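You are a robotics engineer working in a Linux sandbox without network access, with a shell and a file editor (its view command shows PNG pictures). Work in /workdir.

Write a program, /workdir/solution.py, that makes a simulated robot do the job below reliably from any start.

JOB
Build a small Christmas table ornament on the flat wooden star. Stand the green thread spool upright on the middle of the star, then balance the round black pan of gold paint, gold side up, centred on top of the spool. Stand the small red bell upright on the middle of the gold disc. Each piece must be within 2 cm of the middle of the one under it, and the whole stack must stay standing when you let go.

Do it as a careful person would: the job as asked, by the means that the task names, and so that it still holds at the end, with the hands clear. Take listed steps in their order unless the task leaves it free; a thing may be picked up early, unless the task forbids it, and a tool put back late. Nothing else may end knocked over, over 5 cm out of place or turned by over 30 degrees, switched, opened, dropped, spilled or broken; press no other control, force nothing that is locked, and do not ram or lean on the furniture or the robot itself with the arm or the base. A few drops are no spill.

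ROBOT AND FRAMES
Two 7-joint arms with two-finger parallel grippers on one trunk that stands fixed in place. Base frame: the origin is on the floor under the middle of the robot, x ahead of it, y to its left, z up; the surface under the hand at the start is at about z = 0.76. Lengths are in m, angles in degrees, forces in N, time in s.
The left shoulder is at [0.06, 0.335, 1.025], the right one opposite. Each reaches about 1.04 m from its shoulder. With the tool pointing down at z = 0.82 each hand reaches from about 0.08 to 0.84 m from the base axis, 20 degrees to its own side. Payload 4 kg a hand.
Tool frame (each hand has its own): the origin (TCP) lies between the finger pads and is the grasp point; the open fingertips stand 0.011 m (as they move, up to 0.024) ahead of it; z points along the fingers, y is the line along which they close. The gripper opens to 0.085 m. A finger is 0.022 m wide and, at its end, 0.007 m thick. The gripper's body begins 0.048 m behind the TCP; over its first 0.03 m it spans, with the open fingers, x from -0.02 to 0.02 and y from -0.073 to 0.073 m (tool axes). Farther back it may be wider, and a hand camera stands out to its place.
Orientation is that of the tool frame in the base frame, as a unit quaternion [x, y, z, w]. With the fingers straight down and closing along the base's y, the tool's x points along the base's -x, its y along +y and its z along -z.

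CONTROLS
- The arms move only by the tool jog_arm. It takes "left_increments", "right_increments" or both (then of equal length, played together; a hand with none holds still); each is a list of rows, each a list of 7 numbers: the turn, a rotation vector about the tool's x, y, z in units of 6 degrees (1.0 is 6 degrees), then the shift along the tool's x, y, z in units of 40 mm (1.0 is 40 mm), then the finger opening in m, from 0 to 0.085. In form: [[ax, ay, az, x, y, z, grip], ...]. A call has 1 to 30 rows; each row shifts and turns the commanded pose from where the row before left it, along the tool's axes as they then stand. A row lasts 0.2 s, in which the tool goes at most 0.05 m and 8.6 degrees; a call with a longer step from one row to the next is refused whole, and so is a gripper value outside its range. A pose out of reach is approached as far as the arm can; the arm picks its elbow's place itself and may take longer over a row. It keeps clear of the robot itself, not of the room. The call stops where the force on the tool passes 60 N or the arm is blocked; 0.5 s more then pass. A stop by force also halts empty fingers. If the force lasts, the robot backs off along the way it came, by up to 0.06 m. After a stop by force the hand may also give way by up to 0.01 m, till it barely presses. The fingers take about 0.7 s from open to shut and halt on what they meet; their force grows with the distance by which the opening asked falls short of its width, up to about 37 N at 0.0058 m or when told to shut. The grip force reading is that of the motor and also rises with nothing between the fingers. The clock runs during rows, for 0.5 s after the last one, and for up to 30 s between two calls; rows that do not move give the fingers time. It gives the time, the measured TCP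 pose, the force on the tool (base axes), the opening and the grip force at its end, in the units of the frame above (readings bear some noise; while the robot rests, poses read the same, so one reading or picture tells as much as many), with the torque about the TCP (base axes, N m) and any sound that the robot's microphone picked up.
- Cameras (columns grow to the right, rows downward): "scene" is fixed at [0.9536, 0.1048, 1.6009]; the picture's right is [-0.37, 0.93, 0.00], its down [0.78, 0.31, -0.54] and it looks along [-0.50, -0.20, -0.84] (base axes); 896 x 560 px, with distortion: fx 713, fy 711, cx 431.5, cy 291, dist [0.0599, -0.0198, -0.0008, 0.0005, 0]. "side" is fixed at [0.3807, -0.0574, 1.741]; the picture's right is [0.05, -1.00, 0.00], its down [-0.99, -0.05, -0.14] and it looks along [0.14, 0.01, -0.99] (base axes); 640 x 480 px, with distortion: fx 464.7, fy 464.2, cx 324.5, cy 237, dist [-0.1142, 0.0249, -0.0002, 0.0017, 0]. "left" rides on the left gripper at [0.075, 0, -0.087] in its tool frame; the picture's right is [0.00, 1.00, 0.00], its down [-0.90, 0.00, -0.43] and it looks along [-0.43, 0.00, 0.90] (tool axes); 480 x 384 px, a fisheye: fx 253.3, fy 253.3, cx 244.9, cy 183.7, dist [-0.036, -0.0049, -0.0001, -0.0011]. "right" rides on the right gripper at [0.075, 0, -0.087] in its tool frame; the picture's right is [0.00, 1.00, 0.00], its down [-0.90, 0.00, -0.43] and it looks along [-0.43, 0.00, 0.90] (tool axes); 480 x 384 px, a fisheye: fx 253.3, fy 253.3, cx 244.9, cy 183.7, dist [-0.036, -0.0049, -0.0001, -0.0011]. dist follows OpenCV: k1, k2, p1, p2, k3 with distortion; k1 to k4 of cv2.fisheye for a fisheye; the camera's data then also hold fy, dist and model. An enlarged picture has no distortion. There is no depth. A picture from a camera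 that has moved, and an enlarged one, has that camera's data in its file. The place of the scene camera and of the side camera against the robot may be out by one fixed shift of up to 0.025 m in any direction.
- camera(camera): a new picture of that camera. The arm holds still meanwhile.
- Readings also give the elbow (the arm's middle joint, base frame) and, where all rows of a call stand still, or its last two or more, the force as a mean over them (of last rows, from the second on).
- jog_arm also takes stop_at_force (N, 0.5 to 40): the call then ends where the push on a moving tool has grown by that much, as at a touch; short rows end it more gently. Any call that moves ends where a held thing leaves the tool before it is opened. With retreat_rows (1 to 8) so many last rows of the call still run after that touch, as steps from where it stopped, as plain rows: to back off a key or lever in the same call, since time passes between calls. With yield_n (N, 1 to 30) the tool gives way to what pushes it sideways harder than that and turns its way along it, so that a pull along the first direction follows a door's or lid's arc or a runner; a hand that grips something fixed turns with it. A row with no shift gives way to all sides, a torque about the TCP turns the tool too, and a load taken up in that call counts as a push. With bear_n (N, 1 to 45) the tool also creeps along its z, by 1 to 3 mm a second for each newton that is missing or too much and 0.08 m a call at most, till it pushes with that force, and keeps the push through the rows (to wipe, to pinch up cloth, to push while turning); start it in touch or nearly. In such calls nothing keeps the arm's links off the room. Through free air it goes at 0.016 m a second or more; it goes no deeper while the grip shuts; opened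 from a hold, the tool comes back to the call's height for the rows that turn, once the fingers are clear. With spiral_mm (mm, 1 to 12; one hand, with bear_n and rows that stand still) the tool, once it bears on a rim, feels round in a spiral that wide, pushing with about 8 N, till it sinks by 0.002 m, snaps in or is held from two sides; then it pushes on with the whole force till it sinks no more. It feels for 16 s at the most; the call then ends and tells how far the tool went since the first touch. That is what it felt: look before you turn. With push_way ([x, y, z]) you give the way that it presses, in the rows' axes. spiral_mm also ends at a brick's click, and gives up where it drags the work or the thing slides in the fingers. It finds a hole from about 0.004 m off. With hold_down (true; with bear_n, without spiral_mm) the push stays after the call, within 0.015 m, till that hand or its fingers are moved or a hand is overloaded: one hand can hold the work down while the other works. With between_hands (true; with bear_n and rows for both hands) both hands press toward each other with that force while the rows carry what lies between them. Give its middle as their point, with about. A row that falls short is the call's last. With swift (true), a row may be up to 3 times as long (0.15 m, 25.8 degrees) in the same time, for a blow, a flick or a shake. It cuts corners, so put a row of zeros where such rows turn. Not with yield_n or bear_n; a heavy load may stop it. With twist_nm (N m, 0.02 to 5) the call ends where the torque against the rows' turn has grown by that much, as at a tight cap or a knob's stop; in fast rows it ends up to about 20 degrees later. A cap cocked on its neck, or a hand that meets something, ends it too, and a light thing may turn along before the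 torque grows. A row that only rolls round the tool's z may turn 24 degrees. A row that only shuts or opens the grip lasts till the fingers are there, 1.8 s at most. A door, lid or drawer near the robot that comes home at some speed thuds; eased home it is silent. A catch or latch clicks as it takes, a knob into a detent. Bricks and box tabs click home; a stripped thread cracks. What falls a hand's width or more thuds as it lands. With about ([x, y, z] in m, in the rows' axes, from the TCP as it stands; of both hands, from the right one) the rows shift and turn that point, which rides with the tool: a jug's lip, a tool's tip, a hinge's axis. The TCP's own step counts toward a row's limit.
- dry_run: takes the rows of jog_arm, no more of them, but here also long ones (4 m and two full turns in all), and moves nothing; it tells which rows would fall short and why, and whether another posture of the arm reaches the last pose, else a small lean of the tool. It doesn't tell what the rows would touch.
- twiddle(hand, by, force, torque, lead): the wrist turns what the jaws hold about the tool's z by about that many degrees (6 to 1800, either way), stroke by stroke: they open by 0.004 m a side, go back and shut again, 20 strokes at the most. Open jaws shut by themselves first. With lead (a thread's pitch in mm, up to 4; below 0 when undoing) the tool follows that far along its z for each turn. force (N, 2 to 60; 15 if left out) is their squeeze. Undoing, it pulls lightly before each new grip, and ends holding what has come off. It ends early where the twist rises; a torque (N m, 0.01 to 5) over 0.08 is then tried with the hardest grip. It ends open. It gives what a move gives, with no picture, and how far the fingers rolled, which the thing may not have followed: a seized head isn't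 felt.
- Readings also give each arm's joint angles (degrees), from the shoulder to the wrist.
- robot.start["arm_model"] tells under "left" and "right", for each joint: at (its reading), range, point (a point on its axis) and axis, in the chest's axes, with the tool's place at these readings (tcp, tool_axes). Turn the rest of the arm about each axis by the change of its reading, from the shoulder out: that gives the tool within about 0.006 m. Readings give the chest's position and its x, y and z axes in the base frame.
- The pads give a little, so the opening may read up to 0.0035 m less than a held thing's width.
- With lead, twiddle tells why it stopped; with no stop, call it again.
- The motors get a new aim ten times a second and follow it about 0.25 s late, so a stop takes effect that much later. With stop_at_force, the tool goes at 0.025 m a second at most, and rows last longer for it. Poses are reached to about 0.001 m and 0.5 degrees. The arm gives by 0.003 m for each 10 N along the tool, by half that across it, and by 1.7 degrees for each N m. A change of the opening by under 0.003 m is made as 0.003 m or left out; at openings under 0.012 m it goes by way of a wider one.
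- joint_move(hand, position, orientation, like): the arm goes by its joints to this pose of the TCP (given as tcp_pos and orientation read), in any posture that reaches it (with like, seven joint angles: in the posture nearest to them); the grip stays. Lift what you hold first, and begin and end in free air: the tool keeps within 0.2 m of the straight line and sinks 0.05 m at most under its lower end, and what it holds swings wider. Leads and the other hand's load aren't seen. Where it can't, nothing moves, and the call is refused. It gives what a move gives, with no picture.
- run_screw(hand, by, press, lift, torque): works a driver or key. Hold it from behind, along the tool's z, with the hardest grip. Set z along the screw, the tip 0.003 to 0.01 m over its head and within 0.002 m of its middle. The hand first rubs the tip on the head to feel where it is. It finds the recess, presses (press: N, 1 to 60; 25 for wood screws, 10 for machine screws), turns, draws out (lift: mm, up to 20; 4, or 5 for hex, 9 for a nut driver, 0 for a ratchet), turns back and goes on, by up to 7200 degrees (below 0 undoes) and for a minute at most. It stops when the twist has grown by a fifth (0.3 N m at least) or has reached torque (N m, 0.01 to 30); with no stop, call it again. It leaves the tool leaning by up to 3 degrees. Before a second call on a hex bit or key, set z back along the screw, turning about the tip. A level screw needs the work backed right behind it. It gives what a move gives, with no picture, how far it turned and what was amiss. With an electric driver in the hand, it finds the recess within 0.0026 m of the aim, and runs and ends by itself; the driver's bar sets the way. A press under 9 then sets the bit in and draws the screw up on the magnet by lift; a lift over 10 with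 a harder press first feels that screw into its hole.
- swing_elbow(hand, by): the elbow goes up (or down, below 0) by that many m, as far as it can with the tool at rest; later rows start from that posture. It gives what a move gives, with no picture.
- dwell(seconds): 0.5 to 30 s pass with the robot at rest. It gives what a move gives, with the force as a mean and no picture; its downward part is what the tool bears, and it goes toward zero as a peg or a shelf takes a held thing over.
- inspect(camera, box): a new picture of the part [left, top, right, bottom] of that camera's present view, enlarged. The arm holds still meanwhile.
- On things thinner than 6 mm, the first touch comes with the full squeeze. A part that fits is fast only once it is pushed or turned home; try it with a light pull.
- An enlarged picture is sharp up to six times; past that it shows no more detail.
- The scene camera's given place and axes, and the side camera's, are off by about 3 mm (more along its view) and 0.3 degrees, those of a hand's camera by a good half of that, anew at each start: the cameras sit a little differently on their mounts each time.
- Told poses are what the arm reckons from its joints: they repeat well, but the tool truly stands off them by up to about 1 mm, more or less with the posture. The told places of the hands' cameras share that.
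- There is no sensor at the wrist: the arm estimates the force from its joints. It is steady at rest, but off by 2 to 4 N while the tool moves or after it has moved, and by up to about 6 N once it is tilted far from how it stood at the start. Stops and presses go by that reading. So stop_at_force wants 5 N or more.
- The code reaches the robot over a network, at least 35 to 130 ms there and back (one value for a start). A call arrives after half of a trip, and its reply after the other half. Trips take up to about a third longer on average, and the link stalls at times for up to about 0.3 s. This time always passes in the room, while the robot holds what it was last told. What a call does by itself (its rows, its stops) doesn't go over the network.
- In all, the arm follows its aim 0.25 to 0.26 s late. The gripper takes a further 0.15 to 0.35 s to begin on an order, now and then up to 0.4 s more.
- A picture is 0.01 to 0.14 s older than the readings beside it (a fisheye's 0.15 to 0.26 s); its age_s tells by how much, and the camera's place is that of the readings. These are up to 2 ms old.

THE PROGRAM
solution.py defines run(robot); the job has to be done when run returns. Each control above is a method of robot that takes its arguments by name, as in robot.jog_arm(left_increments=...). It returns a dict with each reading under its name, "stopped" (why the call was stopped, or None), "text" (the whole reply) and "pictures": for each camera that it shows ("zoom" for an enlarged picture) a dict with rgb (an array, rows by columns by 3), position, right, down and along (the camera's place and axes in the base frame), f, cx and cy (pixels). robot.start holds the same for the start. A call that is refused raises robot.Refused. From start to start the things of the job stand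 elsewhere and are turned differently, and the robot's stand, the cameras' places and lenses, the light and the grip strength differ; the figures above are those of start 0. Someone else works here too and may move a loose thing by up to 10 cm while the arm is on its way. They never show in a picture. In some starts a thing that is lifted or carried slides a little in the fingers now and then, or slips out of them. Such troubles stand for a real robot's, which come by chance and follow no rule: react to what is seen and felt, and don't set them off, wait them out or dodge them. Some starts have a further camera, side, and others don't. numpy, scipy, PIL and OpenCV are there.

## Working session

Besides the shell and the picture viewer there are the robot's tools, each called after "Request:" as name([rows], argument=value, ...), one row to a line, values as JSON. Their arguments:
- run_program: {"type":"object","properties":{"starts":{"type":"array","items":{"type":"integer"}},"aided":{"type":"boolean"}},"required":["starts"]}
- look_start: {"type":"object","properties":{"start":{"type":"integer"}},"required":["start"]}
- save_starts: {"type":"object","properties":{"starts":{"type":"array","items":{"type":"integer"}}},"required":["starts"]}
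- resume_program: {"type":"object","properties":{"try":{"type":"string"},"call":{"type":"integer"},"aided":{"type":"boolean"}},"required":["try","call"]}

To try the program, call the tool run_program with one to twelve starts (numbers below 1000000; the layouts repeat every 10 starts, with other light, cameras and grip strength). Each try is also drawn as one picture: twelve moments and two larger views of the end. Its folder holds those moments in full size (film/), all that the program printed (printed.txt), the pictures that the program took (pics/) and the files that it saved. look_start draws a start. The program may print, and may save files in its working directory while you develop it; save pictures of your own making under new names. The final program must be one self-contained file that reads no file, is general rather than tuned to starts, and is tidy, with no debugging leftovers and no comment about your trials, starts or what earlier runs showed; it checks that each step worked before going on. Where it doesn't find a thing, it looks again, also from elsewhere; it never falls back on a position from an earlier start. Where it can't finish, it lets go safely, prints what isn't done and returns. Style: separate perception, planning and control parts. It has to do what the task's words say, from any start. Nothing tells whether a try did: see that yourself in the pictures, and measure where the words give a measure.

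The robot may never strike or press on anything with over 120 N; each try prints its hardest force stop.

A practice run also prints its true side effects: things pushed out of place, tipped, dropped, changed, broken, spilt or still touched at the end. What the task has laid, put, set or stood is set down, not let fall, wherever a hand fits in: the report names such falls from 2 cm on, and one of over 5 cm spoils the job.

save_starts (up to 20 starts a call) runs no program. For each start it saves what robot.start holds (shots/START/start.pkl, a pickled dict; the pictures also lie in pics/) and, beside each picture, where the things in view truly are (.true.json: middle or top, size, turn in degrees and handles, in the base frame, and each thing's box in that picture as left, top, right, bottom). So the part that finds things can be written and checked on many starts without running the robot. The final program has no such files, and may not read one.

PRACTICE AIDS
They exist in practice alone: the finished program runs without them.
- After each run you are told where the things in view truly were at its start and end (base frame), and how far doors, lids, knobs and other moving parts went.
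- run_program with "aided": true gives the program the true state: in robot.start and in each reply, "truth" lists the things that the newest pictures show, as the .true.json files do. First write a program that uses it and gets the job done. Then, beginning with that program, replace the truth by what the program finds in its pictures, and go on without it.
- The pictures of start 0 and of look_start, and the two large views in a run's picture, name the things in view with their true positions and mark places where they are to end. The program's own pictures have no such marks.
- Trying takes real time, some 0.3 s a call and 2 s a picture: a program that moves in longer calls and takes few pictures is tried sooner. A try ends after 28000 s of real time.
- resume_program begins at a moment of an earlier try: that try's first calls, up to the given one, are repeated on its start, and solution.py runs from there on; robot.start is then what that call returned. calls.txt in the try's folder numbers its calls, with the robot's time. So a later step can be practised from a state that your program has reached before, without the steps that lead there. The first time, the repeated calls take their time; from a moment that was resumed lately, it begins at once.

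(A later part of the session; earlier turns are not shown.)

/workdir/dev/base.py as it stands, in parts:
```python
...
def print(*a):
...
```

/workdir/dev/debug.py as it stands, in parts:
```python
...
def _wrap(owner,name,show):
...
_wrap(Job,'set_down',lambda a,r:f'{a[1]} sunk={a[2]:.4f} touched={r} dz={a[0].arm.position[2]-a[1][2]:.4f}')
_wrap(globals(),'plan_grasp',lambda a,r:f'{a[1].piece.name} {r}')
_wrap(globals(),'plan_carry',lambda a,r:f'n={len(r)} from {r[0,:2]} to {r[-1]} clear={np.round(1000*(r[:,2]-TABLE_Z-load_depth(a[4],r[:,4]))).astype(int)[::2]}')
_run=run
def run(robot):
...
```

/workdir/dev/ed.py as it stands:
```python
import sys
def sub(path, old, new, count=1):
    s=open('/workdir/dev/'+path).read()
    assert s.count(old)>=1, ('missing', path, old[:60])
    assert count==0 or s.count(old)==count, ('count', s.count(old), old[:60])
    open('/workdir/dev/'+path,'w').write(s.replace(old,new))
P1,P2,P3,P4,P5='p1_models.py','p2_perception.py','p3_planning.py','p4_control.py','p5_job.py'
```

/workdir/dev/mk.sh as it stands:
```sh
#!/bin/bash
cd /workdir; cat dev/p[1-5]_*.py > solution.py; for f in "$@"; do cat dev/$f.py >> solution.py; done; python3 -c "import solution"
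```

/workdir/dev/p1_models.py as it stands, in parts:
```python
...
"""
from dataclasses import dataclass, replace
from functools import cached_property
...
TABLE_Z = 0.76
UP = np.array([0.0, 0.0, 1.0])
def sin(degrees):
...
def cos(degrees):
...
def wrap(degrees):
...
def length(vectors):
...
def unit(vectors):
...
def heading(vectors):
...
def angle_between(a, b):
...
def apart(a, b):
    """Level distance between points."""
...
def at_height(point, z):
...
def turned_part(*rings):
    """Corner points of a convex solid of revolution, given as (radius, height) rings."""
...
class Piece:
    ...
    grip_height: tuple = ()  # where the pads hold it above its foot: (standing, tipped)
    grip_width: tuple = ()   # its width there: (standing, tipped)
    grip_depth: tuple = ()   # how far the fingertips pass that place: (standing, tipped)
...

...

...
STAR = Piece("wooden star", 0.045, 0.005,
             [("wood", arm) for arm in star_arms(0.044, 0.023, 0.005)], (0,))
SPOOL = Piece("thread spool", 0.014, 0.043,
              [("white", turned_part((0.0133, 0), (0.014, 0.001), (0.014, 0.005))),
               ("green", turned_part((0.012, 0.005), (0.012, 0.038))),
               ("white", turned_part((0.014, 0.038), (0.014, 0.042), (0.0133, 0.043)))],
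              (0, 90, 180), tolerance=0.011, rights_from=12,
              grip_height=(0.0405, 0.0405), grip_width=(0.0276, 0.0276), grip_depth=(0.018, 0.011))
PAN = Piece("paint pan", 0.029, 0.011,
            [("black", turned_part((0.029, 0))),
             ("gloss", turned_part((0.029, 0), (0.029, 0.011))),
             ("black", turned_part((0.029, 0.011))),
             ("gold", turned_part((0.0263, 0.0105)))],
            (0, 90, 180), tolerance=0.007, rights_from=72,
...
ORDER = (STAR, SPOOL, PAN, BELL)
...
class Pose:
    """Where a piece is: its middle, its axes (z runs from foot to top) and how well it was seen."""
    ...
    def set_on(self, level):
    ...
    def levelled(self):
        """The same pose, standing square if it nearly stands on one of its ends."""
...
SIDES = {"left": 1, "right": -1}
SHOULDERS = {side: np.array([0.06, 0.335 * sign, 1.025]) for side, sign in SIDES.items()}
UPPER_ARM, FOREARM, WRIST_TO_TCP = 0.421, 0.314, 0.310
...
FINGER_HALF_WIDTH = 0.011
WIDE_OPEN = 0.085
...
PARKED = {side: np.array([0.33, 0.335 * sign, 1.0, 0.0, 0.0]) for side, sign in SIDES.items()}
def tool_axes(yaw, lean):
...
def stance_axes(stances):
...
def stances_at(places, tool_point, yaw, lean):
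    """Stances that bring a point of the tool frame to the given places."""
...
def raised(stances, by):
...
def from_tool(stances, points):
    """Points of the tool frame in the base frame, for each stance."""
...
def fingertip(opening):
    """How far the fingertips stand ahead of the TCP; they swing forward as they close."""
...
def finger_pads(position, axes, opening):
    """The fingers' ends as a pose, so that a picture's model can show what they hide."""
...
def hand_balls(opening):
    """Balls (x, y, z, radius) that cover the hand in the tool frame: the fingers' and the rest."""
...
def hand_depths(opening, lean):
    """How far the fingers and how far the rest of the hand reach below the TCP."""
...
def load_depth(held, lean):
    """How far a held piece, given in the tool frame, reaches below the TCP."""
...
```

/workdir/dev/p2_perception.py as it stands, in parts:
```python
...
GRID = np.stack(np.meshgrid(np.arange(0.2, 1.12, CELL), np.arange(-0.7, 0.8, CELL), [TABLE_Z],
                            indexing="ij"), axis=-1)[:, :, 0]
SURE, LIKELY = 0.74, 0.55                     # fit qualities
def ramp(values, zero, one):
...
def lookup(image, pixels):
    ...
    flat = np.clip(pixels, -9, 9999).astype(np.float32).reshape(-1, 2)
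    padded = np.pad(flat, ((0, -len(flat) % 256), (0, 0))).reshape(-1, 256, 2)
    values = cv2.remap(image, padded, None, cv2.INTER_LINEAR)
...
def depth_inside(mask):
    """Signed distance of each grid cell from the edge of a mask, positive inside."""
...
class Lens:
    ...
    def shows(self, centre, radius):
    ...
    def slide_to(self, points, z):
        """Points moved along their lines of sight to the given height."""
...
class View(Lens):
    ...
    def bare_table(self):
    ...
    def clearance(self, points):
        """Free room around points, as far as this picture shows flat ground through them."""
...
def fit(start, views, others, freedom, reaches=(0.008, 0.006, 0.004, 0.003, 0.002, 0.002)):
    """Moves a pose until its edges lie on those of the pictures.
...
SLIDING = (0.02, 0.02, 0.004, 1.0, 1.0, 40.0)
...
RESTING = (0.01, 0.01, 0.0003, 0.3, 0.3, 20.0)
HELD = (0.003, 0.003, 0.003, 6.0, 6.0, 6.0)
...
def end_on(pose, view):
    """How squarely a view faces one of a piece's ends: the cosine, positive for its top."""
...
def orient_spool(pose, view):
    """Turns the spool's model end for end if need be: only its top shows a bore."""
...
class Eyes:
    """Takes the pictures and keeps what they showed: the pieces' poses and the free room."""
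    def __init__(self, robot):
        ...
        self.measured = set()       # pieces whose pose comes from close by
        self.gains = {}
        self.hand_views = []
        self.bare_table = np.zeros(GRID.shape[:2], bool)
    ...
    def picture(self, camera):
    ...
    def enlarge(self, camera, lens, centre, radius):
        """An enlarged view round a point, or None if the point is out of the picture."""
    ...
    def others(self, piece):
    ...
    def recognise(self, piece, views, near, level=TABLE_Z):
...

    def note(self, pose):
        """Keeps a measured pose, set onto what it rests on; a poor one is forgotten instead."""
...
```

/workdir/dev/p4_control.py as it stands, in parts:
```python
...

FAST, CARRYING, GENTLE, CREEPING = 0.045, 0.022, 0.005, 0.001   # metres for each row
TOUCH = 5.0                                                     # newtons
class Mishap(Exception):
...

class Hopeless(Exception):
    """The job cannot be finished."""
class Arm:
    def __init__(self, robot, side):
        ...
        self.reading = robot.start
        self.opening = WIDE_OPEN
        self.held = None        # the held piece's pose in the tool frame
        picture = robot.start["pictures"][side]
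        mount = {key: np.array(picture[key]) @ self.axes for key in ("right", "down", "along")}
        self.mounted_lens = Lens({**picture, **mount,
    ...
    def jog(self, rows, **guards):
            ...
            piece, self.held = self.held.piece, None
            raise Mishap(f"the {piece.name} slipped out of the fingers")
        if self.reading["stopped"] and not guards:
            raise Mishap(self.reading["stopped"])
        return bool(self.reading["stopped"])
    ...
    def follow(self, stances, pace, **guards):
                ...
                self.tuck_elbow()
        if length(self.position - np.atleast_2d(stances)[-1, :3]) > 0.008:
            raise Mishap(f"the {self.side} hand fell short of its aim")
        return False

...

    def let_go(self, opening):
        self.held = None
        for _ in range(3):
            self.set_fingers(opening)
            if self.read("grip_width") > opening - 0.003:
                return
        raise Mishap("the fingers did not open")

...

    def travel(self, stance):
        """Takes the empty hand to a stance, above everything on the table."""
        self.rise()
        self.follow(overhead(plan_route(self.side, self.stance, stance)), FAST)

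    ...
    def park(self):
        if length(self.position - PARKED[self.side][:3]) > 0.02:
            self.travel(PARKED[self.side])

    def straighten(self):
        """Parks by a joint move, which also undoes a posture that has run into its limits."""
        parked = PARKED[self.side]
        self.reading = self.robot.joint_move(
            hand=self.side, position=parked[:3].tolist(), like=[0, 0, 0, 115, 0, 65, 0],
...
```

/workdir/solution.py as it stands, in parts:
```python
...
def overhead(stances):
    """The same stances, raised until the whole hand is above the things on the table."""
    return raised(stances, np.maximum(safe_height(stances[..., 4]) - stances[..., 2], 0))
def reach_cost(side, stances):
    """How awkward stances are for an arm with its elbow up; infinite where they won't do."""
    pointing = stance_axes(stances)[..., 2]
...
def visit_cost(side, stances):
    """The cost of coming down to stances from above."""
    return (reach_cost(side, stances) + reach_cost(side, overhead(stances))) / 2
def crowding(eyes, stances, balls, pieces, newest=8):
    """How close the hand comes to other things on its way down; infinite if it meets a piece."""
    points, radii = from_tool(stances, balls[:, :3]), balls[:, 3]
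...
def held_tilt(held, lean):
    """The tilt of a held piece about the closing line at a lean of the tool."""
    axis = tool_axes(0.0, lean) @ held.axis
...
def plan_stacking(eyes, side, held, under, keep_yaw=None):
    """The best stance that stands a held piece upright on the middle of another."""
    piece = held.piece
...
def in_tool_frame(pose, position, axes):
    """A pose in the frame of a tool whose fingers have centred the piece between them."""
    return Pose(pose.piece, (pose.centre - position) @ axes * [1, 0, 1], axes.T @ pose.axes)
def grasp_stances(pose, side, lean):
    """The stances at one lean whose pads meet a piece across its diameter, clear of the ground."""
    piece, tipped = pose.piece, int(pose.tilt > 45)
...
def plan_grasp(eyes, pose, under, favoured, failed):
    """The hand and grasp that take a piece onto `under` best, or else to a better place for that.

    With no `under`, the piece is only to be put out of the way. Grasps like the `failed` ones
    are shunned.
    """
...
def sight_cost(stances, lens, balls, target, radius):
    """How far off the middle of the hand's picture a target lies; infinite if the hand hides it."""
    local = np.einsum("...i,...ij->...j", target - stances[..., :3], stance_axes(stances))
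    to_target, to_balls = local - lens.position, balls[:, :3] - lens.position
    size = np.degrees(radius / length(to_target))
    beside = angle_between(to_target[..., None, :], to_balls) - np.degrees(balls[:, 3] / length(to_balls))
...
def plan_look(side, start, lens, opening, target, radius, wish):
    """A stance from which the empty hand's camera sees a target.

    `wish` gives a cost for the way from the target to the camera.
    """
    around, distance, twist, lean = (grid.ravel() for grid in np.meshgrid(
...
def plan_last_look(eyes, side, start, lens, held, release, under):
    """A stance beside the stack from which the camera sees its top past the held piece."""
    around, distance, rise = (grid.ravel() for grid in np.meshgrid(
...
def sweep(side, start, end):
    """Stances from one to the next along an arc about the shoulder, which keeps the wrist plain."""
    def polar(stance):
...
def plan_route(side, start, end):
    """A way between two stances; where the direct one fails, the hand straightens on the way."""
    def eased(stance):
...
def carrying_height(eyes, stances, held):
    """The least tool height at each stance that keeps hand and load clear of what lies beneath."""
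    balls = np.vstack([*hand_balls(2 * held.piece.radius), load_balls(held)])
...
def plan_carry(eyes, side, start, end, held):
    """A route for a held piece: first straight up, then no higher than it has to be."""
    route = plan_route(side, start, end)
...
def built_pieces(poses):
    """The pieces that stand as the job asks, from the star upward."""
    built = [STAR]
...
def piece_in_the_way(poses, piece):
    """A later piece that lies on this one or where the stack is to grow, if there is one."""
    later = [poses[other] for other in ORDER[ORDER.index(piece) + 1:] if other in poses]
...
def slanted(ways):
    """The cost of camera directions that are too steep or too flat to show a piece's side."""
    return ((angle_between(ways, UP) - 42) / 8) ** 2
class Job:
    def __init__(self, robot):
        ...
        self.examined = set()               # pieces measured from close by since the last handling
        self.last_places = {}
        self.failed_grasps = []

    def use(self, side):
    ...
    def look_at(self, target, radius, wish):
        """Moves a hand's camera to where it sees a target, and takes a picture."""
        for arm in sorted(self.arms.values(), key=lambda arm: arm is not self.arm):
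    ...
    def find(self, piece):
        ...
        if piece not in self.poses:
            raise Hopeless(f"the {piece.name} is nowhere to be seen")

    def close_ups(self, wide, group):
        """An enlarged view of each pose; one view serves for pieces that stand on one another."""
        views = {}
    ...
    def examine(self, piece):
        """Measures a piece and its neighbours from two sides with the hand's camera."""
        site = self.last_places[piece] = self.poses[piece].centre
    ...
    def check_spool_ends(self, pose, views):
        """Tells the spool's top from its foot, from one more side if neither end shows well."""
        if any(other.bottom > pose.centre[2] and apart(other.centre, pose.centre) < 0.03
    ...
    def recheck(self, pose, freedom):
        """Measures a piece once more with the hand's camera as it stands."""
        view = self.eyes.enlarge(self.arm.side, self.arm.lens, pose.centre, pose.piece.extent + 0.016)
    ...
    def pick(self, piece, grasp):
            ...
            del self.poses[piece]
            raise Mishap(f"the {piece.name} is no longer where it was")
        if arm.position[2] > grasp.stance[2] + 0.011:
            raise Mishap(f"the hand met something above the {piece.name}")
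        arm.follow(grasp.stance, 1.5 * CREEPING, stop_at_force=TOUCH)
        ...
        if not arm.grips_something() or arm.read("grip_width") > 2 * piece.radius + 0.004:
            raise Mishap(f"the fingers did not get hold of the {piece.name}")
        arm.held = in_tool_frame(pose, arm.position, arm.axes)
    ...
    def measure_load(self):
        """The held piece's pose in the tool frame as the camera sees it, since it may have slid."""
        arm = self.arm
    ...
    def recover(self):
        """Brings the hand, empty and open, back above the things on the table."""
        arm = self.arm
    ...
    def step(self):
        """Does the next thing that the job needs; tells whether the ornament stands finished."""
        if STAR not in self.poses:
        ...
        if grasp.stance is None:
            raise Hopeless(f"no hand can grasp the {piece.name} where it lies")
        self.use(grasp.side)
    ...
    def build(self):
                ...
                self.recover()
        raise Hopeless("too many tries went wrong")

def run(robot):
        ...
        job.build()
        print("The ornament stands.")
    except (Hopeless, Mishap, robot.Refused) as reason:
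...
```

```bash
cd /workdir/dev && cp p3_planning.py old3.txt && cp p5_job.py old5.txt && cat > p3_planning.py <<'E'
# =============================================================================
# Planning
# =============================================================================

SAFE_Z = TABLE_Z + 0.11          # above everything that stands in the work area
LEANS = np.arange(-55.0, 70.0, 5.0)
DETOUR = 40.0                    # cost of having to pick a piece up once more


def built_pieces(poses):
    """The pieces that stand as the job asks, from the star upward."""
    built = [STAR]
    for piece in ORDER[1:]:
        pose, under = poses.get(piece), poses.get(built[-1])
        if not (pose and under and pose.tilt < 12 and abs(pose.bottom - under.top) < 0.008
                and apart(pose.centre, under.centre) < piece.tolerance):
            break
        built.append(piece)
    return built


def piece_in_the_way(poses, piece):
    """A later piece that lies on this one or where the stack is to grow, if there is one."""
    later = [poses[other] for other in ORDER[ORDER.index(piece) + 1:] if other in poses]
    for pose in sorted(later, key=lambda pose: -pose.top):
        on_it = (pose.bottom > poses[piece].centre[2]
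                 and apart(pose.centre, poses[piece].centre) < pose.piece.radius + piece.radius)
        if on_it or apart(pose.centre, poses[STAR].centre) < pose.piece.radius + PAN.radius + 0.012:
            return pose.piece
    return None


def closest_neighbour(poses, piece):
    """The highest movable piece close enough to hinder a grasp of this one, if there is one."""
    near = [pose for other, pose in poses.items()
            if other not in (piece, STAR) and apart(pose.centre, poses[piece].centre) < 0.09]
    return max(near, key=lambda pose: pose.top).piece if near else None


def bearing(side, points):
    return heading(points[..., :2] - SHOULDERS[side][:2])


def safe_height(lean):
    return SAFE_Z + np.maximum(*hand_depths(0.0, lean))


def overhead(stances):
    """The same stances, raised until the whole hand is above the things on the table."""
    return raised(stances, np.maximum(safe_height(stances[..., 4]) - stances[..., 2], 0))


def reach_cost(side, stances):
    """How awkward stances are for an arm with its elbow up; infinite where they won't do."""
    pointing = stance_axes(stances)[..., 2]
    wrist = stances[..., :3] - WRIST_TO_TCP * pointing
    arm = wrist - SHOULDERS[side]
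    span, swing = length(arm), heading(arm)
    at_wrist = np.arccos(np.clip((span ** 2 + FOREARM ** 2 - UPPER_ARM ** 2) / (2 * span * FOREARM), -1, 1))
    slope = np.degrees(np.arctan2(arm[..., 2], length(arm[..., :2])) - at_wrist)
    twist = wrap(stances[..., 3] - swing)
    outward, sideways = sin(stances[..., 4]) * cos(twist), np.abs(sin(stances[..., 4]) * sin(twist))
    along = outward * cos(slope) + pointing[..., 2] * sin(slope)
    bend = outward * sin(slope) - pointing[..., 2] * cos(slope)
    other_hand = PARKED[side][:3] * [1, -1, 1]
    usable = ((span > 0.28) & (span < 0.722) & (arm[..., 0] > 0.17) & (np.abs(twist) < 125)
              & (along > cos(110)) & (sideways < 0.06 + 2.2 * np.maximum(bend - 0.1, 0))
              & (np.abs(wrist[..., 1]) < np.maximum(0.40, np.abs(stances[..., 1]) + 0.01))
              & (apart(wrist, other_hand) > 0.22) & (apart(stances[..., :3], other_hand) > 0.22))
    cost = ramp(span, 0.69, 0.722) ** 2 + ramp(span, 0.34, 0.28) + (twist / 75) ** 2 + 2 * sideways
    return np.where(usable, cost, np.inf)


def lean_cost(piece, lean):
    return (lean / (30.0 if piece is SPOOL else 20.0)) ** 2 * np.where(lean < 0, 3, 1)


def travel_cost(start, stances):
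    return (length(stances[..., :3] - start[:3]) / 0.4 + np.abs(wrap(stances[..., 3] - start[3])) / 150
            + np.abs(stances[..., 4] - start[4]) / 100)


def sight_cost(stances, lens, balls, target, radius):
    """How far off the middle of the hand's picture a target lies; infinite if the hand hides it.

    The hand also may not go farther to the side than the shoulders or the target.
    """
    local = np.einsum("...i,...ij->...j", target - stances[..., :3], stance_axes(stances))
    to_target, to_balls = local - lens.position, balls[:, :3] - lens.position
    size = np.degrees(radius / length(to_target))
    beside = angle_between(to_target[..., None, :], to_balls) - np.degrees(balls[:, 3] / length(to_balls))
    off_axis = angle_between(to_target, lens.axes[:, 2])
    usable = ((beside.min(axis=-1) > size) & (off_axis + size < 46)
              & (np.abs(stances[..., 1]) < max(0.34, abs(target[1]))))
    return np.where(usable, (off_axis / 35) ** 2, np.inf)


def approach_opening(piece):
    return 2 * piece.radius + 0.018


def held_tilt(held, lean):
    """The tilt of a held piece about the closing line at a lean of the tool."""
    axis = tool_axes(0.0, lean) @ held.axis
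    return np.degrees(np.arctan2(-axis[..., 0], axis[..., 2]))


def in_tool_frame(pose, position, axes):
    """A pose in the frame of a tool whose fingers have centred the piece between them."""
    return Pose(pose.piece, (pose.centre - position) @ axes * [1, 0, 1], axes.T @ pose.axes)


def loaded_hand_balls(held):
    """Balls that cover the hand and the piece that it holds, in the tool frame."""
    piece = held.piece
    size = min(piece.radius, piece.height / 2)
    rings = [(piece.radius - size, z) for z in (size - piece.height / 2, piece.height / 2 - size)]
    points = held.centre + turned_part(*rings)[::3] @ held.axes.T
    return np.vstack([*hand_balls(2 * piece.radius), np.column_stack([points, np.full(len(points), size)])])


def grasp_stances(pose, side, lean):
    """The stances at one lean whose pads meet a piece across its diameter, clear of the ground."""
    piece, tipped = pose.piece, int(pose.tilt > 45)
    upper_end = -1 if piece is SPOOL and pose.tilt > 135 else 1
    contact = pose.centre + upper_end * pose.axis * (piece.grip_height[tipped] - piece.height / 2)
    room = contact[2] - pose.bottom - 0.0015
    toward_corner = 0.008 * sin(lean) * ramp(room, 0.016, 0.008)
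    corner_drop = (FINGER_HALF_WIDTH - abs(toward_corner)) * abs(sin(lean))
    depth = min(piece.grip_depth[tipped], (room - corner_drop) / cos(lean))
    pad = np.array([-toward_corner, 0, fingertip(piece.grip_width[tipped]) - depth])
    if sin(pose.tilt) < 0.1:
        yaws = bearing(side, contact) + np.arange(-90.0, 91.0, 7.5)
    else:
        yaws = heading(pose.axis) + np.array([0.0, 180.0])
    stances = stances_at(contact, pad, yaws, lean)
    body = hand_depths(approach_opening(piece), lean)[1]
    return stances if depth > 0.001 and stances[0, 2] - body > TABLE_Z + 0.008 else stances[:0]


def sweep(side, start, end):
    """Stances from one to the next along an arc about the shoulder, which keeps the wrist plain."""
    def polar(stance):
        swing = bearing(side, stance)
        return np.array([swing, apart(stance[:3], SHOULDERS[side]), stance[2], wrap(stance[3] - swing),
                         stance[4]])

    first, last = polar(start), polar(end)
    count = int(max(length(end[:3] - start[:3]) / 0.015, np.abs(last - first)[3:].max() / 4)) + 2
    swing, out, z, twist, lean = np.linspace(first, last, count).T
    return np.column_stack([SHOULDERS[side][0] + out * cos(swing), SHOULDERS[side][1] + out * sin(swing),
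                            z, swing + twist, lean])


def plan_route(side, start, end):
    """A way between two stances; where the direct one fails, the hand straightens on the way."""
    def eased(stance):
        untwisted, upright = stance.copy(), stance.copy()
        untwisted[3], upright[4] = bearing(side, stance), 0.0
        return [[], [untwisted], [upright, untwisted * [1, 1, 1, 1, 0]]]

    routes = []
    for leaving in eased(start):
        for arriving in eased(end):
            stops = [start, *leaving, *arriving[::-1], end]
            routes.append(np.vstack([sweep(side, a, b) for a, b in zip(stops, stops[1:])]))
    return min(routes, key=lambda route: 20 * np.isinf(reach_cost(side, route[2:])).sum() + len(route))


@dataclass(frozen=True)
class Choice:
    """A planned stance of one hand; it has none if nothing would do."""
    cost: float = np.inf
    side: str = None
    stance: np.ndarray = None

    def __bool__(self):
        return bool(np.isfinite(self.cost))

    @staticmethod
    def cheapest(side, stances, costs):
        if not np.isfinite(costs).any():
            return Choice()
        best = np.unravel_index(np.argmin(costs), costs.shape)
        return Choice(costs[best], side, stances[best])


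class Planner:
    """Chooses stances and routes from what the eyes have seen."""

    def __init__(self, eyes):
        self.eyes = eyes
        self.failures = []      # choices that came to nothing; their like is shunned

    def reach_cost(self, side, stances):
        cost = reach_cost(side, stances)
        for failure in self.failures:
            if failure.side == side:
                cost = cost + 12 * ramp(travel_cost(failure.stance, stances), 0.25, 0.05)
        return cost

    def visit_cost(self, side, stances):
        """The cost of coming down to stances from above."""
        return (self.reach_cost(side, stances) + reach_cost(side, overhead(stances))) / 2

    def radial_cost(self, side, places, leans):
        """The cost of reaching straight out to each place at each lean."""
        return self.visit_cost(side, stances_at(places[:, None] + UP * 0.01, np.array([0, 0, 0.02]),
                                                bearing(side, places)[:, None], leans))

    def crowding(self, stances, balls, pieces, newest=8):
        """How close the hand comes to other things on its way down; infinite if it meets a piece."""
        points, radii = from_tool(stances, balls[:, :3]), balls[:, 3]
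        low = points[..., 2] - radii < SAFE_Z - 0.015
        cost = 0.8 * np.sum(low * ramp(self.eyes.clearance(points, newest) - radii, 0.006, -0.006), axis=-1)
        for pose in pieces:
            gap = np.min([pose.distance(points + UP * rise) - radii for rise in np.arange(0, 0.08, 0.008)],
                         axis=(0, -1))
            cost = cost + np.where(gap < 0.001, np.inf, 4 * ramp(gap, 0.015, 0.0))
        return cost

    def look(self, side, start, lens, target, radius, wish):
        """A stance from which the empty hand's camera sees a target.

        `wish` gives a cost for the way from the target to the camera.
        """
        around, distance, twist, lean = (grid.ravel() for grid in np.meshgrid(
            np.arange(0, 360, 15), np.arange(0.02, 0.4, 0.04), (-50, -25, 0, 25, 50), np.arange(0.0, 56.0, 9.0)))
        places = target + distance[:, None] * np.column_stack([cos(around), sin(around), 0 * around])
        stances = np.column_stack([places[:, :2], safe_height(lean), bearing(side, places) + twist, lean])
        return Choice.cheapest(side, stances, (
            self.reach_cost(side, stances) + travel_cost(start, stances)
            + sight_cost(stances, lens, np.vstack(hand_balls(WIDE_OPEN)), target, radius)
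            + wish(unit(from_tool(stances, lens.position[None])[:, 0] - target))))

    def last_look(self, release, start, lens, held, under):
        """A stance beside the stack from which the camera sees its top past the held piece."""
        side = release.side
        around, distance, rise = (grid.ravel() for grid in np.meshgrid(
            np.arange(0, 360, 15), np.arange(0.0, 0.17, 0.015), (0.02, 0.035, 0.06, 0.09)))
        stances = release.stance + np.column_stack([distance * cos(around), distance * sin(around), rise,
                                                    0 * rise, 0 * rise])
        stances[:, 3] += bearing(side, stances) - bearing(side, release.stance)
        balls = loaded_hand_balls(held)
        costs = (self.reach_cost(side, stances) + travel_cost(start, stances) + 10 * distance + 30 * rise
                 + sight_cost(stances, lens, balls, at_height(under.centre, under.top), under.piece.radius + 0.004)
                 + 4 * ramp(stances[:, 0] - self.eyes.near_edge(), 0.07, 0.0))
        best = np.argsort(costs)[:60]
        stances = stances[best]
        lift = np.maximum(self.carrying_height(stances, held) - stances[:, 2], 0)
        return (Choice.cheapest(side, raised(stances, lift), costs[best] + 60 * lift)
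                or replace(release, stance=overhead(release.stance)))

    def carrying_height(self, stances, held):
        """The least tool height at each stance that keeps hand and load clear of what lies beneath."""
        balls = loaded_hand_balls(held)
        points, radii = from_tool(stances, balls[:, :3]), balls[:, 3]
        ground = np.full(points.shape[:-1], SAFE_Z)
        for level in TABLE_Z + np.arange(0.09, 0.01, -0.015):
            ground[self.eyes.clearance(points * [1, 1, 0] + UP * level) > radii + 0.002] = level + 0.015
        for pose in self.eyes.others(held.piece):
            doubt = 0.008 if pose.piece in self.eyes.measured else 0.04
            over = apart(points, pose.centre) < pose.piece.extent + radii + doubt
            ground[over] = np.maximum(ground[over], pose.top + 0.015)
        return stances[..., 2] + np.max(ground + radii - points[..., 2], axis=-1)

    def carry(self, side, start, end, held):
        """A route for a held piece: first straight up, then no higher than it has to be."""
        route = plan_route(side, start, end)
        needed = maximum_filter1d(self.carrying_height(route, held), 3)
        needed[[0, -1]] = np.maximum(needed[[0, -1]], [start[2], end[2]])
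        steps = np.arange(len(route))
        route[:, 2] = np.max(needed - 0.01 * np.abs(steps[:, None] - steps), axis=1)
        return np.vstack([route, end])

    def stacking(self, side, held, under, keep_yaw=None):
        """The best stance that stands a held piece upright on the middle of another."""
        piece = held.piece
        upright = wrap(-held_tilt(held, 0.0))
        leans = upright + np.array([0.0, -4.0, 4.0, -8.0, 8.0])
        fingers, body = hand_depths(2 * piece.radius, leans)
        height = under.top + load_depth(held, leans)
        fits = ((height - fingers > under.top - (0.02 if piece is PAN else 0.003))
                & (height - body > TABLE_Z + 0.01))
        if not fits.any():
            return Choice()
        yaws = bearing(side, under.centre) + np.arange(-90.0, 91.0, 10.0)[:, None]
        stances = stances_at(under.centre, held.centre, yaws, leans[fits])
        stances[..., 2] = height[fits]
        beside = [pose for pose in self.eyes.others(piece) if ORDER.index(pose.piece) > ORDER.index(piece)]
        costs = (self.visit_cost(side, stances) + np.abs(leans[fits] - upright)
                 + self.crowding(stances, hand_balls(approach_opening(piece))[1], beside))
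        if keep_yaw is not None:
            costs = costs + np.abs(wrap(yaws - keep_yaw)) / 20
        return Choice.cheapest(side, stances, np.where(costs < DETOUR, costs, np.inf))

    def spare_places(self, piece, start):
        """Places on bare table, away from its edge and the other pieces.

        Each comes with a cost for putting the piece there and one for stacking it from there.
        """
        places, room = GRID[::15, ::15].reshape(-1, 3), self.eyes.bare_depth()[::15, ::15].ravel()
        for pose in self.eyes.others(piece):
            room = np.minimum(room, apart(places, pose.centre) - 0.07)
        keep = (room > 0.045) & (np.abs(places[:, 1]) < 0.36) & (places[:, 0] < 0.8)
        places, star = places[keep], self.eyes.last_places[STAR]
        costs = (4 * ramp(room[keep], 0.09, 0.045) + 6 * ramp(self.eyes.clearance(places, 3), 0.04, 0.0)
                 + 10 * apart(places, start) + 3 * apart(places, star))
        leans = LEANS[(LEANS >= 0) & (LEANS <= 45)]
        onward = np.min([self.radial_cost(side, places, leans) + self.radial_cost(side, star[None], leans)
                         + lean_cost(piece, leans) for side in SIDES], axis=(0, 2))
        return places, costs, onward

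    def parking(self, side, held, spare_places):
        """Where and how to put a held piece on the table so that the next grasp is a better one."""
        places, place_costs, onward = spare_places
        piece, tilts = held.piece, held_tilt(held, LEANS)
        fingers, body = hand_depths(2 * piece.radius, LEANS)
        load = load_depth(held, LEANS)
        height = np.max([load, fingers + 0.001, body + 0.01], axis=0)
        upright = np.abs(tilts) <= piece.rights_from
        lying = (np.abs(np.abs(tilts) - piece.rest_tilts[1]) < 10) & (piece is not PAN)
        usable = (upright | lying) & (height - load < 0.014)
        stances = stances_at(places[:, None], held.centre, bearing(side, places)[:, None], LEANS[usable])
        stances[..., 2] = TABLE_Z + height[usable]
        tilts = tilts[usable]
        settling = onward[:, None] + 8 * (tilts / piece.rights_from) ** 2
        righting = (DETOUR + np.abs(np.abs(tilts) - piece.rest_tilts[1])
                    + self.radial_cost(side, places, np.where(tilts > 0, 55.0, -45.0)))
        return Choice.cheapest(side, stances, (
            DETOUR + place_costs[:, None] + self.visit_cost(side, stances) + 300 * (height - load)[usable]
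            + np.where(upright[usable], settling, righting) + (LEANS[usable] / 40) ** 2))

    def grasp(self, pose, under, favoured):
        """The hand and grasp that take a piece onto `under` best, or else to a better place for that.

        With no `under`, the piece is only to be put out of the way.
        """
        piece, pose = pose.piece, pose.levelled()
        spare_places = self.spare_places(piece, pose.centre)
        balls = np.vstack(hand_balls(approach_opening(piece)))
        neighbours = [other for other in self.eyes.others(piece)
                      if other.piece is not STAR and other.top > pose.bottom + 0.003]
        best = Choice()
        for side in SIDES:
            for lean in sorted(LEANS, key=abs):
                stances = grasp_stances(pose, side, lean)
                costs = (self.visit_cost(side, stances) + self.crowding(stances, balls, neighbours, newest=3)
                         + lean_cost(piece, lean) * (1 if pose.tilt < 45 else 0.2) + 0.7 * (side != favoured))
                for index in np.argsort(costs)[:2 if len(costs) == 2 else 1]:
                    if costs[index] >= best.cost:
                        break
                    stance = stances[index]
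                    held = in_tool_frame(pose, stance[:3], stance_axes(stance))
                    onward = (under and self.stacking(side, held, under)) or self.parking(side, held, spare_places)
                    if costs[index] + onward.cost < best.cost:
                        best = Choice(costs[index] + onward.cost, side, stance)
        return best


E
cat > p5_job.py <<'E'
# =============================================================================
# The job
# =============================================================================

MOST_STEPS = 60


def slanted(ways):
    """The cost of camera directions that are too steep or too flat to show a piece's side."""
    return ((angle_between(ways, UP) - 42) / 8) ** 2


class Job:
    def __init__(self, robot):
        self.setbacks = (Mishap, robot.Refused)
        self.arms = {side: Arm(robot, side) for side in SIDES}
        self.arm = self.arms["right"]       # the arm at work; the other one stays parked
        self.eyes = Eyes(robot)
        self.poses = self.eyes.poses
        self.planner = Planner(self.eyes)
        self.examined = set()               # pieces measured from close by since the last handling
        self.to_clear = []                  # pieces to be put out of the way, the last one first

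    def use(self, side):
        if side != self.arm.side:
            self.arm.park()
            self.arm = self.arms[side]

    @contextmanager
    def attempt(self, choice):
        """Takes up a planned stance; the planner learns of it if that comes to nothing."""
        self.use(choice.side)
        try:
            yield choice.stance
        except Surprise:
            raise
        except self.setbacks:
            self.planner.failures.append(choice)
            raise

    # ---- looking -------------------------------------------------------------------------------

    def look_at(self, target, radius, wish):
        """Moves a hand's camera to where it sees a target, and takes a picture."""
        for arm in sorted(self.arms.values(), key=lambda arm: arm is not self.arm):
            look = self.planner.look(arm.side, arm.stance, arm.mounted_lens, target, radius, wish)
            if look:
                with self.attempt(look) as stance:
                    arm.travel(stance, WIDE_OPEN)
                break
        return self.eyes.picture(self.arm.side)

    def glance(self, pieces, cameras):
        """Seeks those of the pieces that are missing, with the cameras as they stand."""
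        views = {camera: self.eyes.picture(camera) for camera in cameras}
        for piece in pieces:
            if piece not in self.poses:
                self.eyes.keep(self.eyes.sight(piece, views))

    def find(self, piece):
        """Seeks a piece from where the cameras are, then near its last place, then all over the table."""
        self.glance(reversed(ORDER), self.eyes.fixed + [self.arm.side])
        last = self.eyes.last_places.get(piece)
        places = [np.array([x, y, TABLE_Z]) for y in (-0.33, -0.1, 0.1, 0.35) for x in (0.48, 0.78)]
        if piece not in self.poses and last is not None:
            places.sort(key=lambda place: apart(place, last))
            self.search(piece, at_height(last, TABLE_Z))
        if piece not in self.poses:
            self.arm.park()
            self.glance([piece], self.eyes.fixed)
        for place in places:
            if piece not in self.poses:
                self.use("left" if place[1] > 0 else "right")
                self.search(piece, place)
        if piece not in self.poses:
            raise Hopeless(f"the {piece.name} is nowhere to be seen")

    def search(self, piece, place):
        view = self.look_at(place, 0.06, slanted)
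        self.eyes.keep(self.eyes.sight(piece, {self.arm.side: view}))

    def close_ups(self, wide, group):
        """An enlarged view of each pose; one view serves for pieces that stand on one another."""
        views = {}
        for pose in sorted(group, key=lambda pose: -pose.piece.extent):
            radius = pose.piece.extent
            shared = [view for view in views.values()
                      if view is not wide and view.shows(pose.centre, radius + 0.008)]
            views[pose.piece] = (shared[0] if shared
                                 else self.eyes.enlarge(self.arm.side, wide, pose.centre, radius + 0.03) or wide)
        return views

    def examine(self, piece):
        """Measures a piece and its neighbours from two sides with the hand's camera."""
        site = self.poses[piece].centre
        group = [pose for pose in self.poses.values() if apart(pose.centre, site) < 0.09]
        radius = 0.05 if len(group) > 1 else piece.extent + 0.015
        site = np.mean([pose.centre for pose in group if apart(pose.centre, site) < 0.03], axis=0)
        first = self.look_at(site, radius, slanted)
        first_views = self.close_ups(first, group)
        second = self.look_at(site, radius, lambda ways: (
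            slanted(ways) + 8 * ramp(angle_between(ways, first.position - site), 50, 0) ** 1.5))
        second_views = self.close_ups(second, group)
        measured = []
        for pose in sorted(group, key=lambda pose: -pose.top):
            views = [first_views[pose.piece], second_views[pose.piece]]
            pose = self.eyes.recognise(pose.piece, views, pose.centre, max(pose.bottom, TABLE_Z))
            if pose.piece is SPOOL and pose.quality > LIKELY:
                pose = self.check_spool_ends(pose, views)
            self.eyes.note(pose)
            measured.append(pose)
        for pose in reversed(measured):
            self.eyes.note(pose)
        self.examined |= {pose.piece for pose in measured if pose.piece in self.poses}

    def check_spool_ends(self, pose, views):
        """Tells the spool's top from its foot, from one more side if neither end shows well."""
        if any(other.bottom > pose.centre[2] and apart(other.centre, pose.centre) < 0.03
               for other in self.eyes.others(SPOOL)):
            return pose if pose.tilt < 90 else replace(pose, axes=pose.axes * [1, -1, -1])
        view = max(views, key=lambda view: abs(end_on(pose, view)))
        if abs(end_on(pose, view)) < 0.5:
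            wide = self.look_at(pose.centre, 0.035, lambda ways: 20 * (1 - np.abs(ways @ pose.axis)))
            view = self.close_ups(wide, [pose])[SPOOL]
        seen = fit(pose, [view], self.eyes.others(SPOOL), SLIDING)
        return replace(pose, axes=orient_spool(replace(seen, axes=pose.axes), view).axes)

    def recheck(self, pose, freedom):
        """Measures a piece once more with the hand's camera as it stands."""
        arm = self.arm
        view = self.eyes.enlarge(arm.side, arm.lens, pose.centre, pose.piece.extent + 0.016)
        if view is None:
            return replace(pose, quality=0.0)
        fingers = finger_pads(arm.position, arm.axes, arm.read("grip_width"))
        return fit(pose, [view], self.eyes.others(pose.piece) + [fingers], freedom)

    def find_top(self, under):
        """The top of the stack as the loaded hand's camera sees it; a moved star is sought anew."""
        arm, eyes = self.arm, self.eyes
        seen = self.recheck(under, RESTING)
        if seen.quality < SURE and under.piece is STAR:
            cameras = {camera: eyes.picture(camera) for camera in [arm.side] + eyes.fixed}
            seen = (eyes.sight(STAR, {arm.side: cameras.pop(arm.side)}, near=under.centre)
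                    or eyes.sight(STAR, cameras) or seen)
        if seen.quality < 0.45:
            raise Mishap(f"the {under.piece.name} does not show where it stood")
        return seen

    def measure_load(self):
        """The held piece's pose in the tool frame as the camera sees it, since it may have slid."""
        arm = self.arm
        seen = self.recheck(arm.load, HELD)
        return in_tool_frame(seen, arm.position, arm.axes) if seen.quality > 0.4 else arm.held

    # ---- handling ------------------------------------------------------------------------------

    def pick(self, piece, grasp):
        pose = self.poses[piece]
        with self.attempt(grasp) as stance:
            arm = self.arm
            arm.travel(overhead(stance), approach_opening(piece))
            arm.follow(raised(stance, min(0.045, arm.position[2] - stance[2])), CARRYING)
            arm.feel_down(stance[2] + 0.008, GENTLE, stance[2] + 0.008)
            seen = self.recheck(pose, RESTING)
            if seen.quality < 0.4 or apart(seen.centre, pose.centre) > 0.007:
                self.eyes.lose(piece)
                raise Mishap(f"the {piece.name} is no longer where it was")
            if arm.position[2] > stance[2] + 0.011:
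                raise Mishap(f"the hand met something above the {piece.name}")
            arm.follow(stance, 2 * CREEPING, stop_at_force=TOUCH)
            arm.grip(piece.grip_width[int(pose.tilt > 45)], piece.squeeze)
            if not arm.grips_something() or arm.read("grip_width") > 2 * piece.radius + 0.004:
                raise Mishap(f"the fingers did not get hold of the {piece.name}")
        arm.held = in_tool_frame(pose, arm.position, arm.axes)
        self.eyes.lose(piece)
        self.examined.clear()

    def carry(self, stance):
        arm = self.arm
        arm.follow(self.planner.carry(arm.side, arm.stance, stance, arm.held), CARRYING)

    def set_down(self, stance, sunk):
        """Lowers the held piece and tells whether it is borne; `sunk` is how far it has slid down."""
        arm = self.arm
        above = raised(stance, max(-sunk, 0) + 0.006)
        arm.follow(raised(above, 0.008), CARRYING)
        arm.follow(above, GENTLE, stop_at_force=TOUCH)
        return arm.feel_down(stance[2] - max(sunk, 0) - 0.007, CREEPING, stance[2])

    def release(self, level):
        arm = self.arm
        pose = arm.load
        self.eyes.keep(pose.levelled().set_on(level))
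        arm.let_go(min(approach_opening(pose.piece) + 0.01 * (pose.tilt > 15), WIDE_OPEN))
        arm.rise()

    def approach_stack(self, under):
        """Carries the held piece next to the stack and gives the stack's top as seen from there."""
        arm = self.arm
        for _ in range(4):
            release = self.planner.stacking(arm.side, arm.held, under)
            if not release:
                break
            look = self.planner.last_look(release, arm.stance, arm.mounted_lens, arm.held, under)
            with self.attempt(look) as stance:
                self.carry(stance)
                seen = self.find_top(under)
            moved = apart(seen.centre, under.centre)
            if under.piece is not STAR and moved > 0.012:
                break
            middle = TABLE_Z + STAR.height / 2 if under.piece is STAR else under.centre[2]
            under = replace(seen.levelled(), centre=arm.lens.slide_to(seen.centre, middle))
            self.eyes.keep(under, measured=True)
            if moved < 0.035:
                return under
        raise Mishap(f"the {under.piece.name} has been moved")

    def stack(self, under):
        """Stands the held piece on the top of the stack."""
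        arm = self.arm
        under = self.approach_stack(under)
        gripped, arm.held = arm.held, self.measure_load()
        release = self.planner.stacking(arm.side, arm.held, under, keep_yaw=arm.stance[3])
        if not release:
            raise Mishap(f"the {gripped.piece.name} cannot be stood upright from this grasp")
        with self.attempt(release) as stance:
            self.carry(raised(stance, 0.016))
            if not self.set_down(stance, load_depth(arm.held, stance[4]) - load_depth(gripped, stance[4])):
                raise Mishap(f"nothing bears the {gripped.piece.name}")
        self.release(under.top)

    def put_aside(self):
        """Sets the held piece down on a spare place of the table, or else where it is."""
        arm, planner = self.arm, self.planner
        self.eyes.picture(arm.side)
        parking = planner.parking(arm.side, arm.held, planner.spare_places(arm.held.piece, arm.load.centre))
        if parking:
            with self.attempt(parking) as stance:
                self.carry(raised(stance, 0.03))
                self.set_down(stance, 0.0)
        else:
            arm.feel_down(TABLE_Z, GENTLE, TABLE_Z)
        self.release(TABLE_Z)

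    def recover(self, mishap):
        """Brings the hand, empty and open, back above the things on the table."""
        arm = self.arm
        self.examined.clear()
        self.eyes.forget_room()
        if isinstance(mishap, Surprise):
            self.eyes.last_places[mishap.piece] = arm.position
        if arm.held:
            self.put_aside()
        if arm.read("grip_width") < arm.widest_held + 0.01:
            arm.let_go(min(arm.widest_held + 0.016, WIDE_OPEN))
        arm.withdraw()

    # ---- deciding ------------------------------------------------------------------------------

    def step(self):
        """Does the next thing that the job needs; tells whether the ornament stands finished."""
        if STAR not in self.poses:
            self.find(STAR)
        built = built_pieces(self.poses)
        if len(built) > 1 and built[-1] not in self.examined:
            self.examine(built[-1])
        elif len(built) == len(ORDER):
            return True
        elif self.to_clear:
            self.handle(self.to_clear[-1], None)
        else:
            self.handle(ORDER[len(built)], self.poses[built[-1]])
        return False

    def handle(self, piece, under):
        """Takes one step toward standing a piece on `under` or, without that, putting it aside."""
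        if piece not in self.poses:
            self.find(piece)
            return
        grasp = self.planner.grasp(self.poses[piece], under, self.arm.side)
        if piece not in self.examined:
            self.use(grasp.side or self.arm.side)
            self.examine(piece)
            return
        blocker = piece_in_the_way(self.poses, piece) if under else None
        if not grasp:
            blocker = blocker or closest_neighbour(self.poses, piece)
            if blocker is None or blocker in self.to_clear:
                raise Hopeless(f"no hand can grasp the {piece.name} where it lies")
            self.to_clear += [piece] * (ORDER.index(blocker) < ORDER.index(piece) and under is not None)
        if blocker:
            self.to_clear.append(blocker)
            return
        self.pick(piece, grasp)
        if under:
            self.stack(under)
        else:
            self.to_clear.remove(piece)
            self.put_aside()

    def build(self):
        for arm in self.arms.values():
            arm.unwind()
            arm.park()
        mishap = None
        for _ in range(MOST_STEPS):
            try:
                if mishap:
                    self.recover(mishap)
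                    mishap = None
                if self.step():
                    return
            except self.setbacks as error:
                print(f"Looking again: {error}")
                mishap = error
        raise Hopeless("too many tries went wrong")

    def leave(self):
        """Sets down whatever is still held and takes the hand clear."""
        try:
            if self.arm.held:
                self.arm.feel_down(TABLE_Z, GENTLE, TABLE_Z)
                self.release(TABLE_Z)
            self.recover(None)
            self.arm.park()
        except self.setbacks as error:
            print(f"The {self.arm.side} hand could not be parked: {error}")


def run(robot):
    job = Job(robot)
    try:
        job.build()
        print("The ornament stands.")
    except (Hopeless, *job.setbacks) as reason:
        print(f"Giving up: {reason}")
        for index in range(len(built_pieces(job.poses)), len(ORDER)):
            print(f"Not done: standing the {ORDER[index].name} on the {ORDER[index - 1].name}")
    job.leave()
E
```

```text
(no output)
```

```bash
cd /workdir/dev && python3 - <<'E'
from ed import *
sub(P1,'from dataclasses import','from contextlib import contextmanager, suppress\nfrom dataclasses import')
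# eyes
sub(P2,'''        self.gains = {}
''','''        self.last_places = {}
        self.gains = {}
''')
s=open(P2).read();a=s.index('    def note(self')
s=s[:a]+'''    def keep(self, pose, measured=False):
        if pose:
            self.poses[pose.piece], self.last_places[pose.piece] = pose, pose.centre
            self.measured = self.measured | {pose.piece} if measured else self.measured - {pose.piece}

    def lose(self, piece):
        self.poses.pop(piece, None)

    def note(self, pose):
        """Keeps a measured pose, set onto what it rests on; a poor one is forgotten instead."""
        if pose.quality < LIKELY:
            self.lose(pose.piece)
            return
        pose = pose.levelled()
        level = max([TABLE_Z] + [under.top for under in self.others(pose.piece)
                                 if apart(under.centre, pose.centre) < min(under.piece.radius, 0.03)
                                 and under.top < pose.bottom + 0.008 and pose.piece is not STAR])
        self.keep(pose.set_on(level) if pose.bottom < level + 0.007 else pose, measured=True)

    def clearance(self, points, newest=20):
        """The free room around points that any of the newest hand pictures vouches for."""
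        return np.max([view.clearance(points) for view in self.hand_views[-newest:]], axis=0)

    def forget_room(self):
        self.hand_views = []

    def bare_depth(self):
        """How far each cell of the grid lies inside what has been seen as bare table."""
        return depth_inside(cv2.medianBlur(self.bare_table.astype(np.uint8), 5) > 0)

    def near_edge(self):
        return GRID[np.argmax(self.bare_table.sum(axis=1) > 100), 0, 0]


'''
open(P2,'w').write(s)
sub(P2,'''    padded = np.pad(flat, ((0, -len(flat) % 256), (0, 0)))''','''    padded = np.pad(flat, ((0, 256 - len(flat) % 256), (0, 0)))''')
# arm
sub(P4,'0.045, 0.022, 0.005, 0.001   #','0.045, 0.022, 0.005, 0.0007  #')
sub(P4,'''class Hopeless(''','''class Slip(Mishap):
    def __init__(self, piece):
        super().__init__(f"the {piece.name} slipped out of the fingers")
        self.piece = piece


class Hopeless(''')
sub(P4,'''            raise Mishap(f"the {piece.name} slipped out of the fingers")
        if self.reading["stopped"] and not guards:
''','''            raise Slip(piece)
        if self.reading["stopped"] and not guards:
            self.misses += 1
''')
sub(P4,'''        self.opening = WIDE_OPEN
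''','''        self.opening = WIDE_OPEN
        self.spread = WIDE_OPEN     # the opening before the fingers last closed
        self.misses = 0             # moves that did not arrive
''')
sub(P4,'self.held = None        #','self.held = None            #')
sub(P4,'''> 0.008:
            raise''','''> 0.008:
            self.misses += 1
            raise''')
sub(P4,'''    def let_go(self, opening):
        self.held = None
        for _ in range(3):
            self.set_fingers(opening)
            if self.read("grip_width") > opening - 0.003:
                return
''','''    def let_go(self, wider=0.0):
        self.held, self.opening = None, min(self.spread + wider, WIDE_OPEN)
        for _ in range(4):
            if self.read("grip_width") > self.opening - 0.003:
                return
            self.set_fingers(self.opening)
''')
sub(P4,'''    def travel(self, stance):
        """Takes the empty hand to a stance, above everything on the table."""
        self.rise()
''','''    def travel(self, stance, opening):
        """Takes the empty hand to a stance, above everything on the table."""
        self.rise()
        self.opening = self.spread = opening
''')
sub(P4,'self.travel(PARKED[self.side])','self.travel(PARKED[self.side], WIDE_OPEN)')
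sub(P4,'''        parked = PARKED[self.side]
        self.reading''','''        with suppress(Mishap):
            self.follow(raised(overhead(self.stance), 0.06), CARRYING)
        parked, self.misses = PARKED[self.side], 0
        self.reading''')
sub(P5,'Surprise','Slip',0)
sub(P5,'arm.let_go(min(approach_opening(pose.piece) + 0.01 * (pose.tilt > 15), WIDE_OPEN))','arm.let_go(wider=0.01 * (pose.tilt > 15))')
s=open(P5).read();a=s.index('        self.eyes.forget_room()');b=s.index('    # ---- deciding')
s=s[:a]+'''        if isinstance(mishap, Slip):
            self.eyes.last_places[mishap.piece] = arm.position
        if not arm.held:
            arm.let_go()
        if arm.misses > 2:
            arm.straighten()
        if arm.held:
            self.eyes.forget_room()
            self.put_aside()
        arm.rise()

'''+s[b:]
open(P5,'w').write(s)
s=open('debug.py').read();a=s.index("_wrap(globals(),'plan_grasp'");b=s.index('_run=run')
s=s[:a]+'''_wrap(Planner,'grasp',lambda a,r:f'{a[1].piece.name} cost={r.cost:.1f} {r.side} {r.stance}')
_wrap(Planner,'carry',lambda a,r:f'n={len(r)} from {r[0,:2]} to {r[-1]} clear={np.round(1000*(r[:,2]-TABLE_Z-load_depth(a[4],r[:,4]))).astype(int)[::2]}')
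'''+s[b:]
open('debug.py','w').write(s)
E
cat > noside.py <<'E'


_run2=run
def run(robot):
    robot.start['pictures'].pop('side',None)
    _run2(robot)
E
cd .. && dev/mk.sh debug noside
```

```text
(no output)
```

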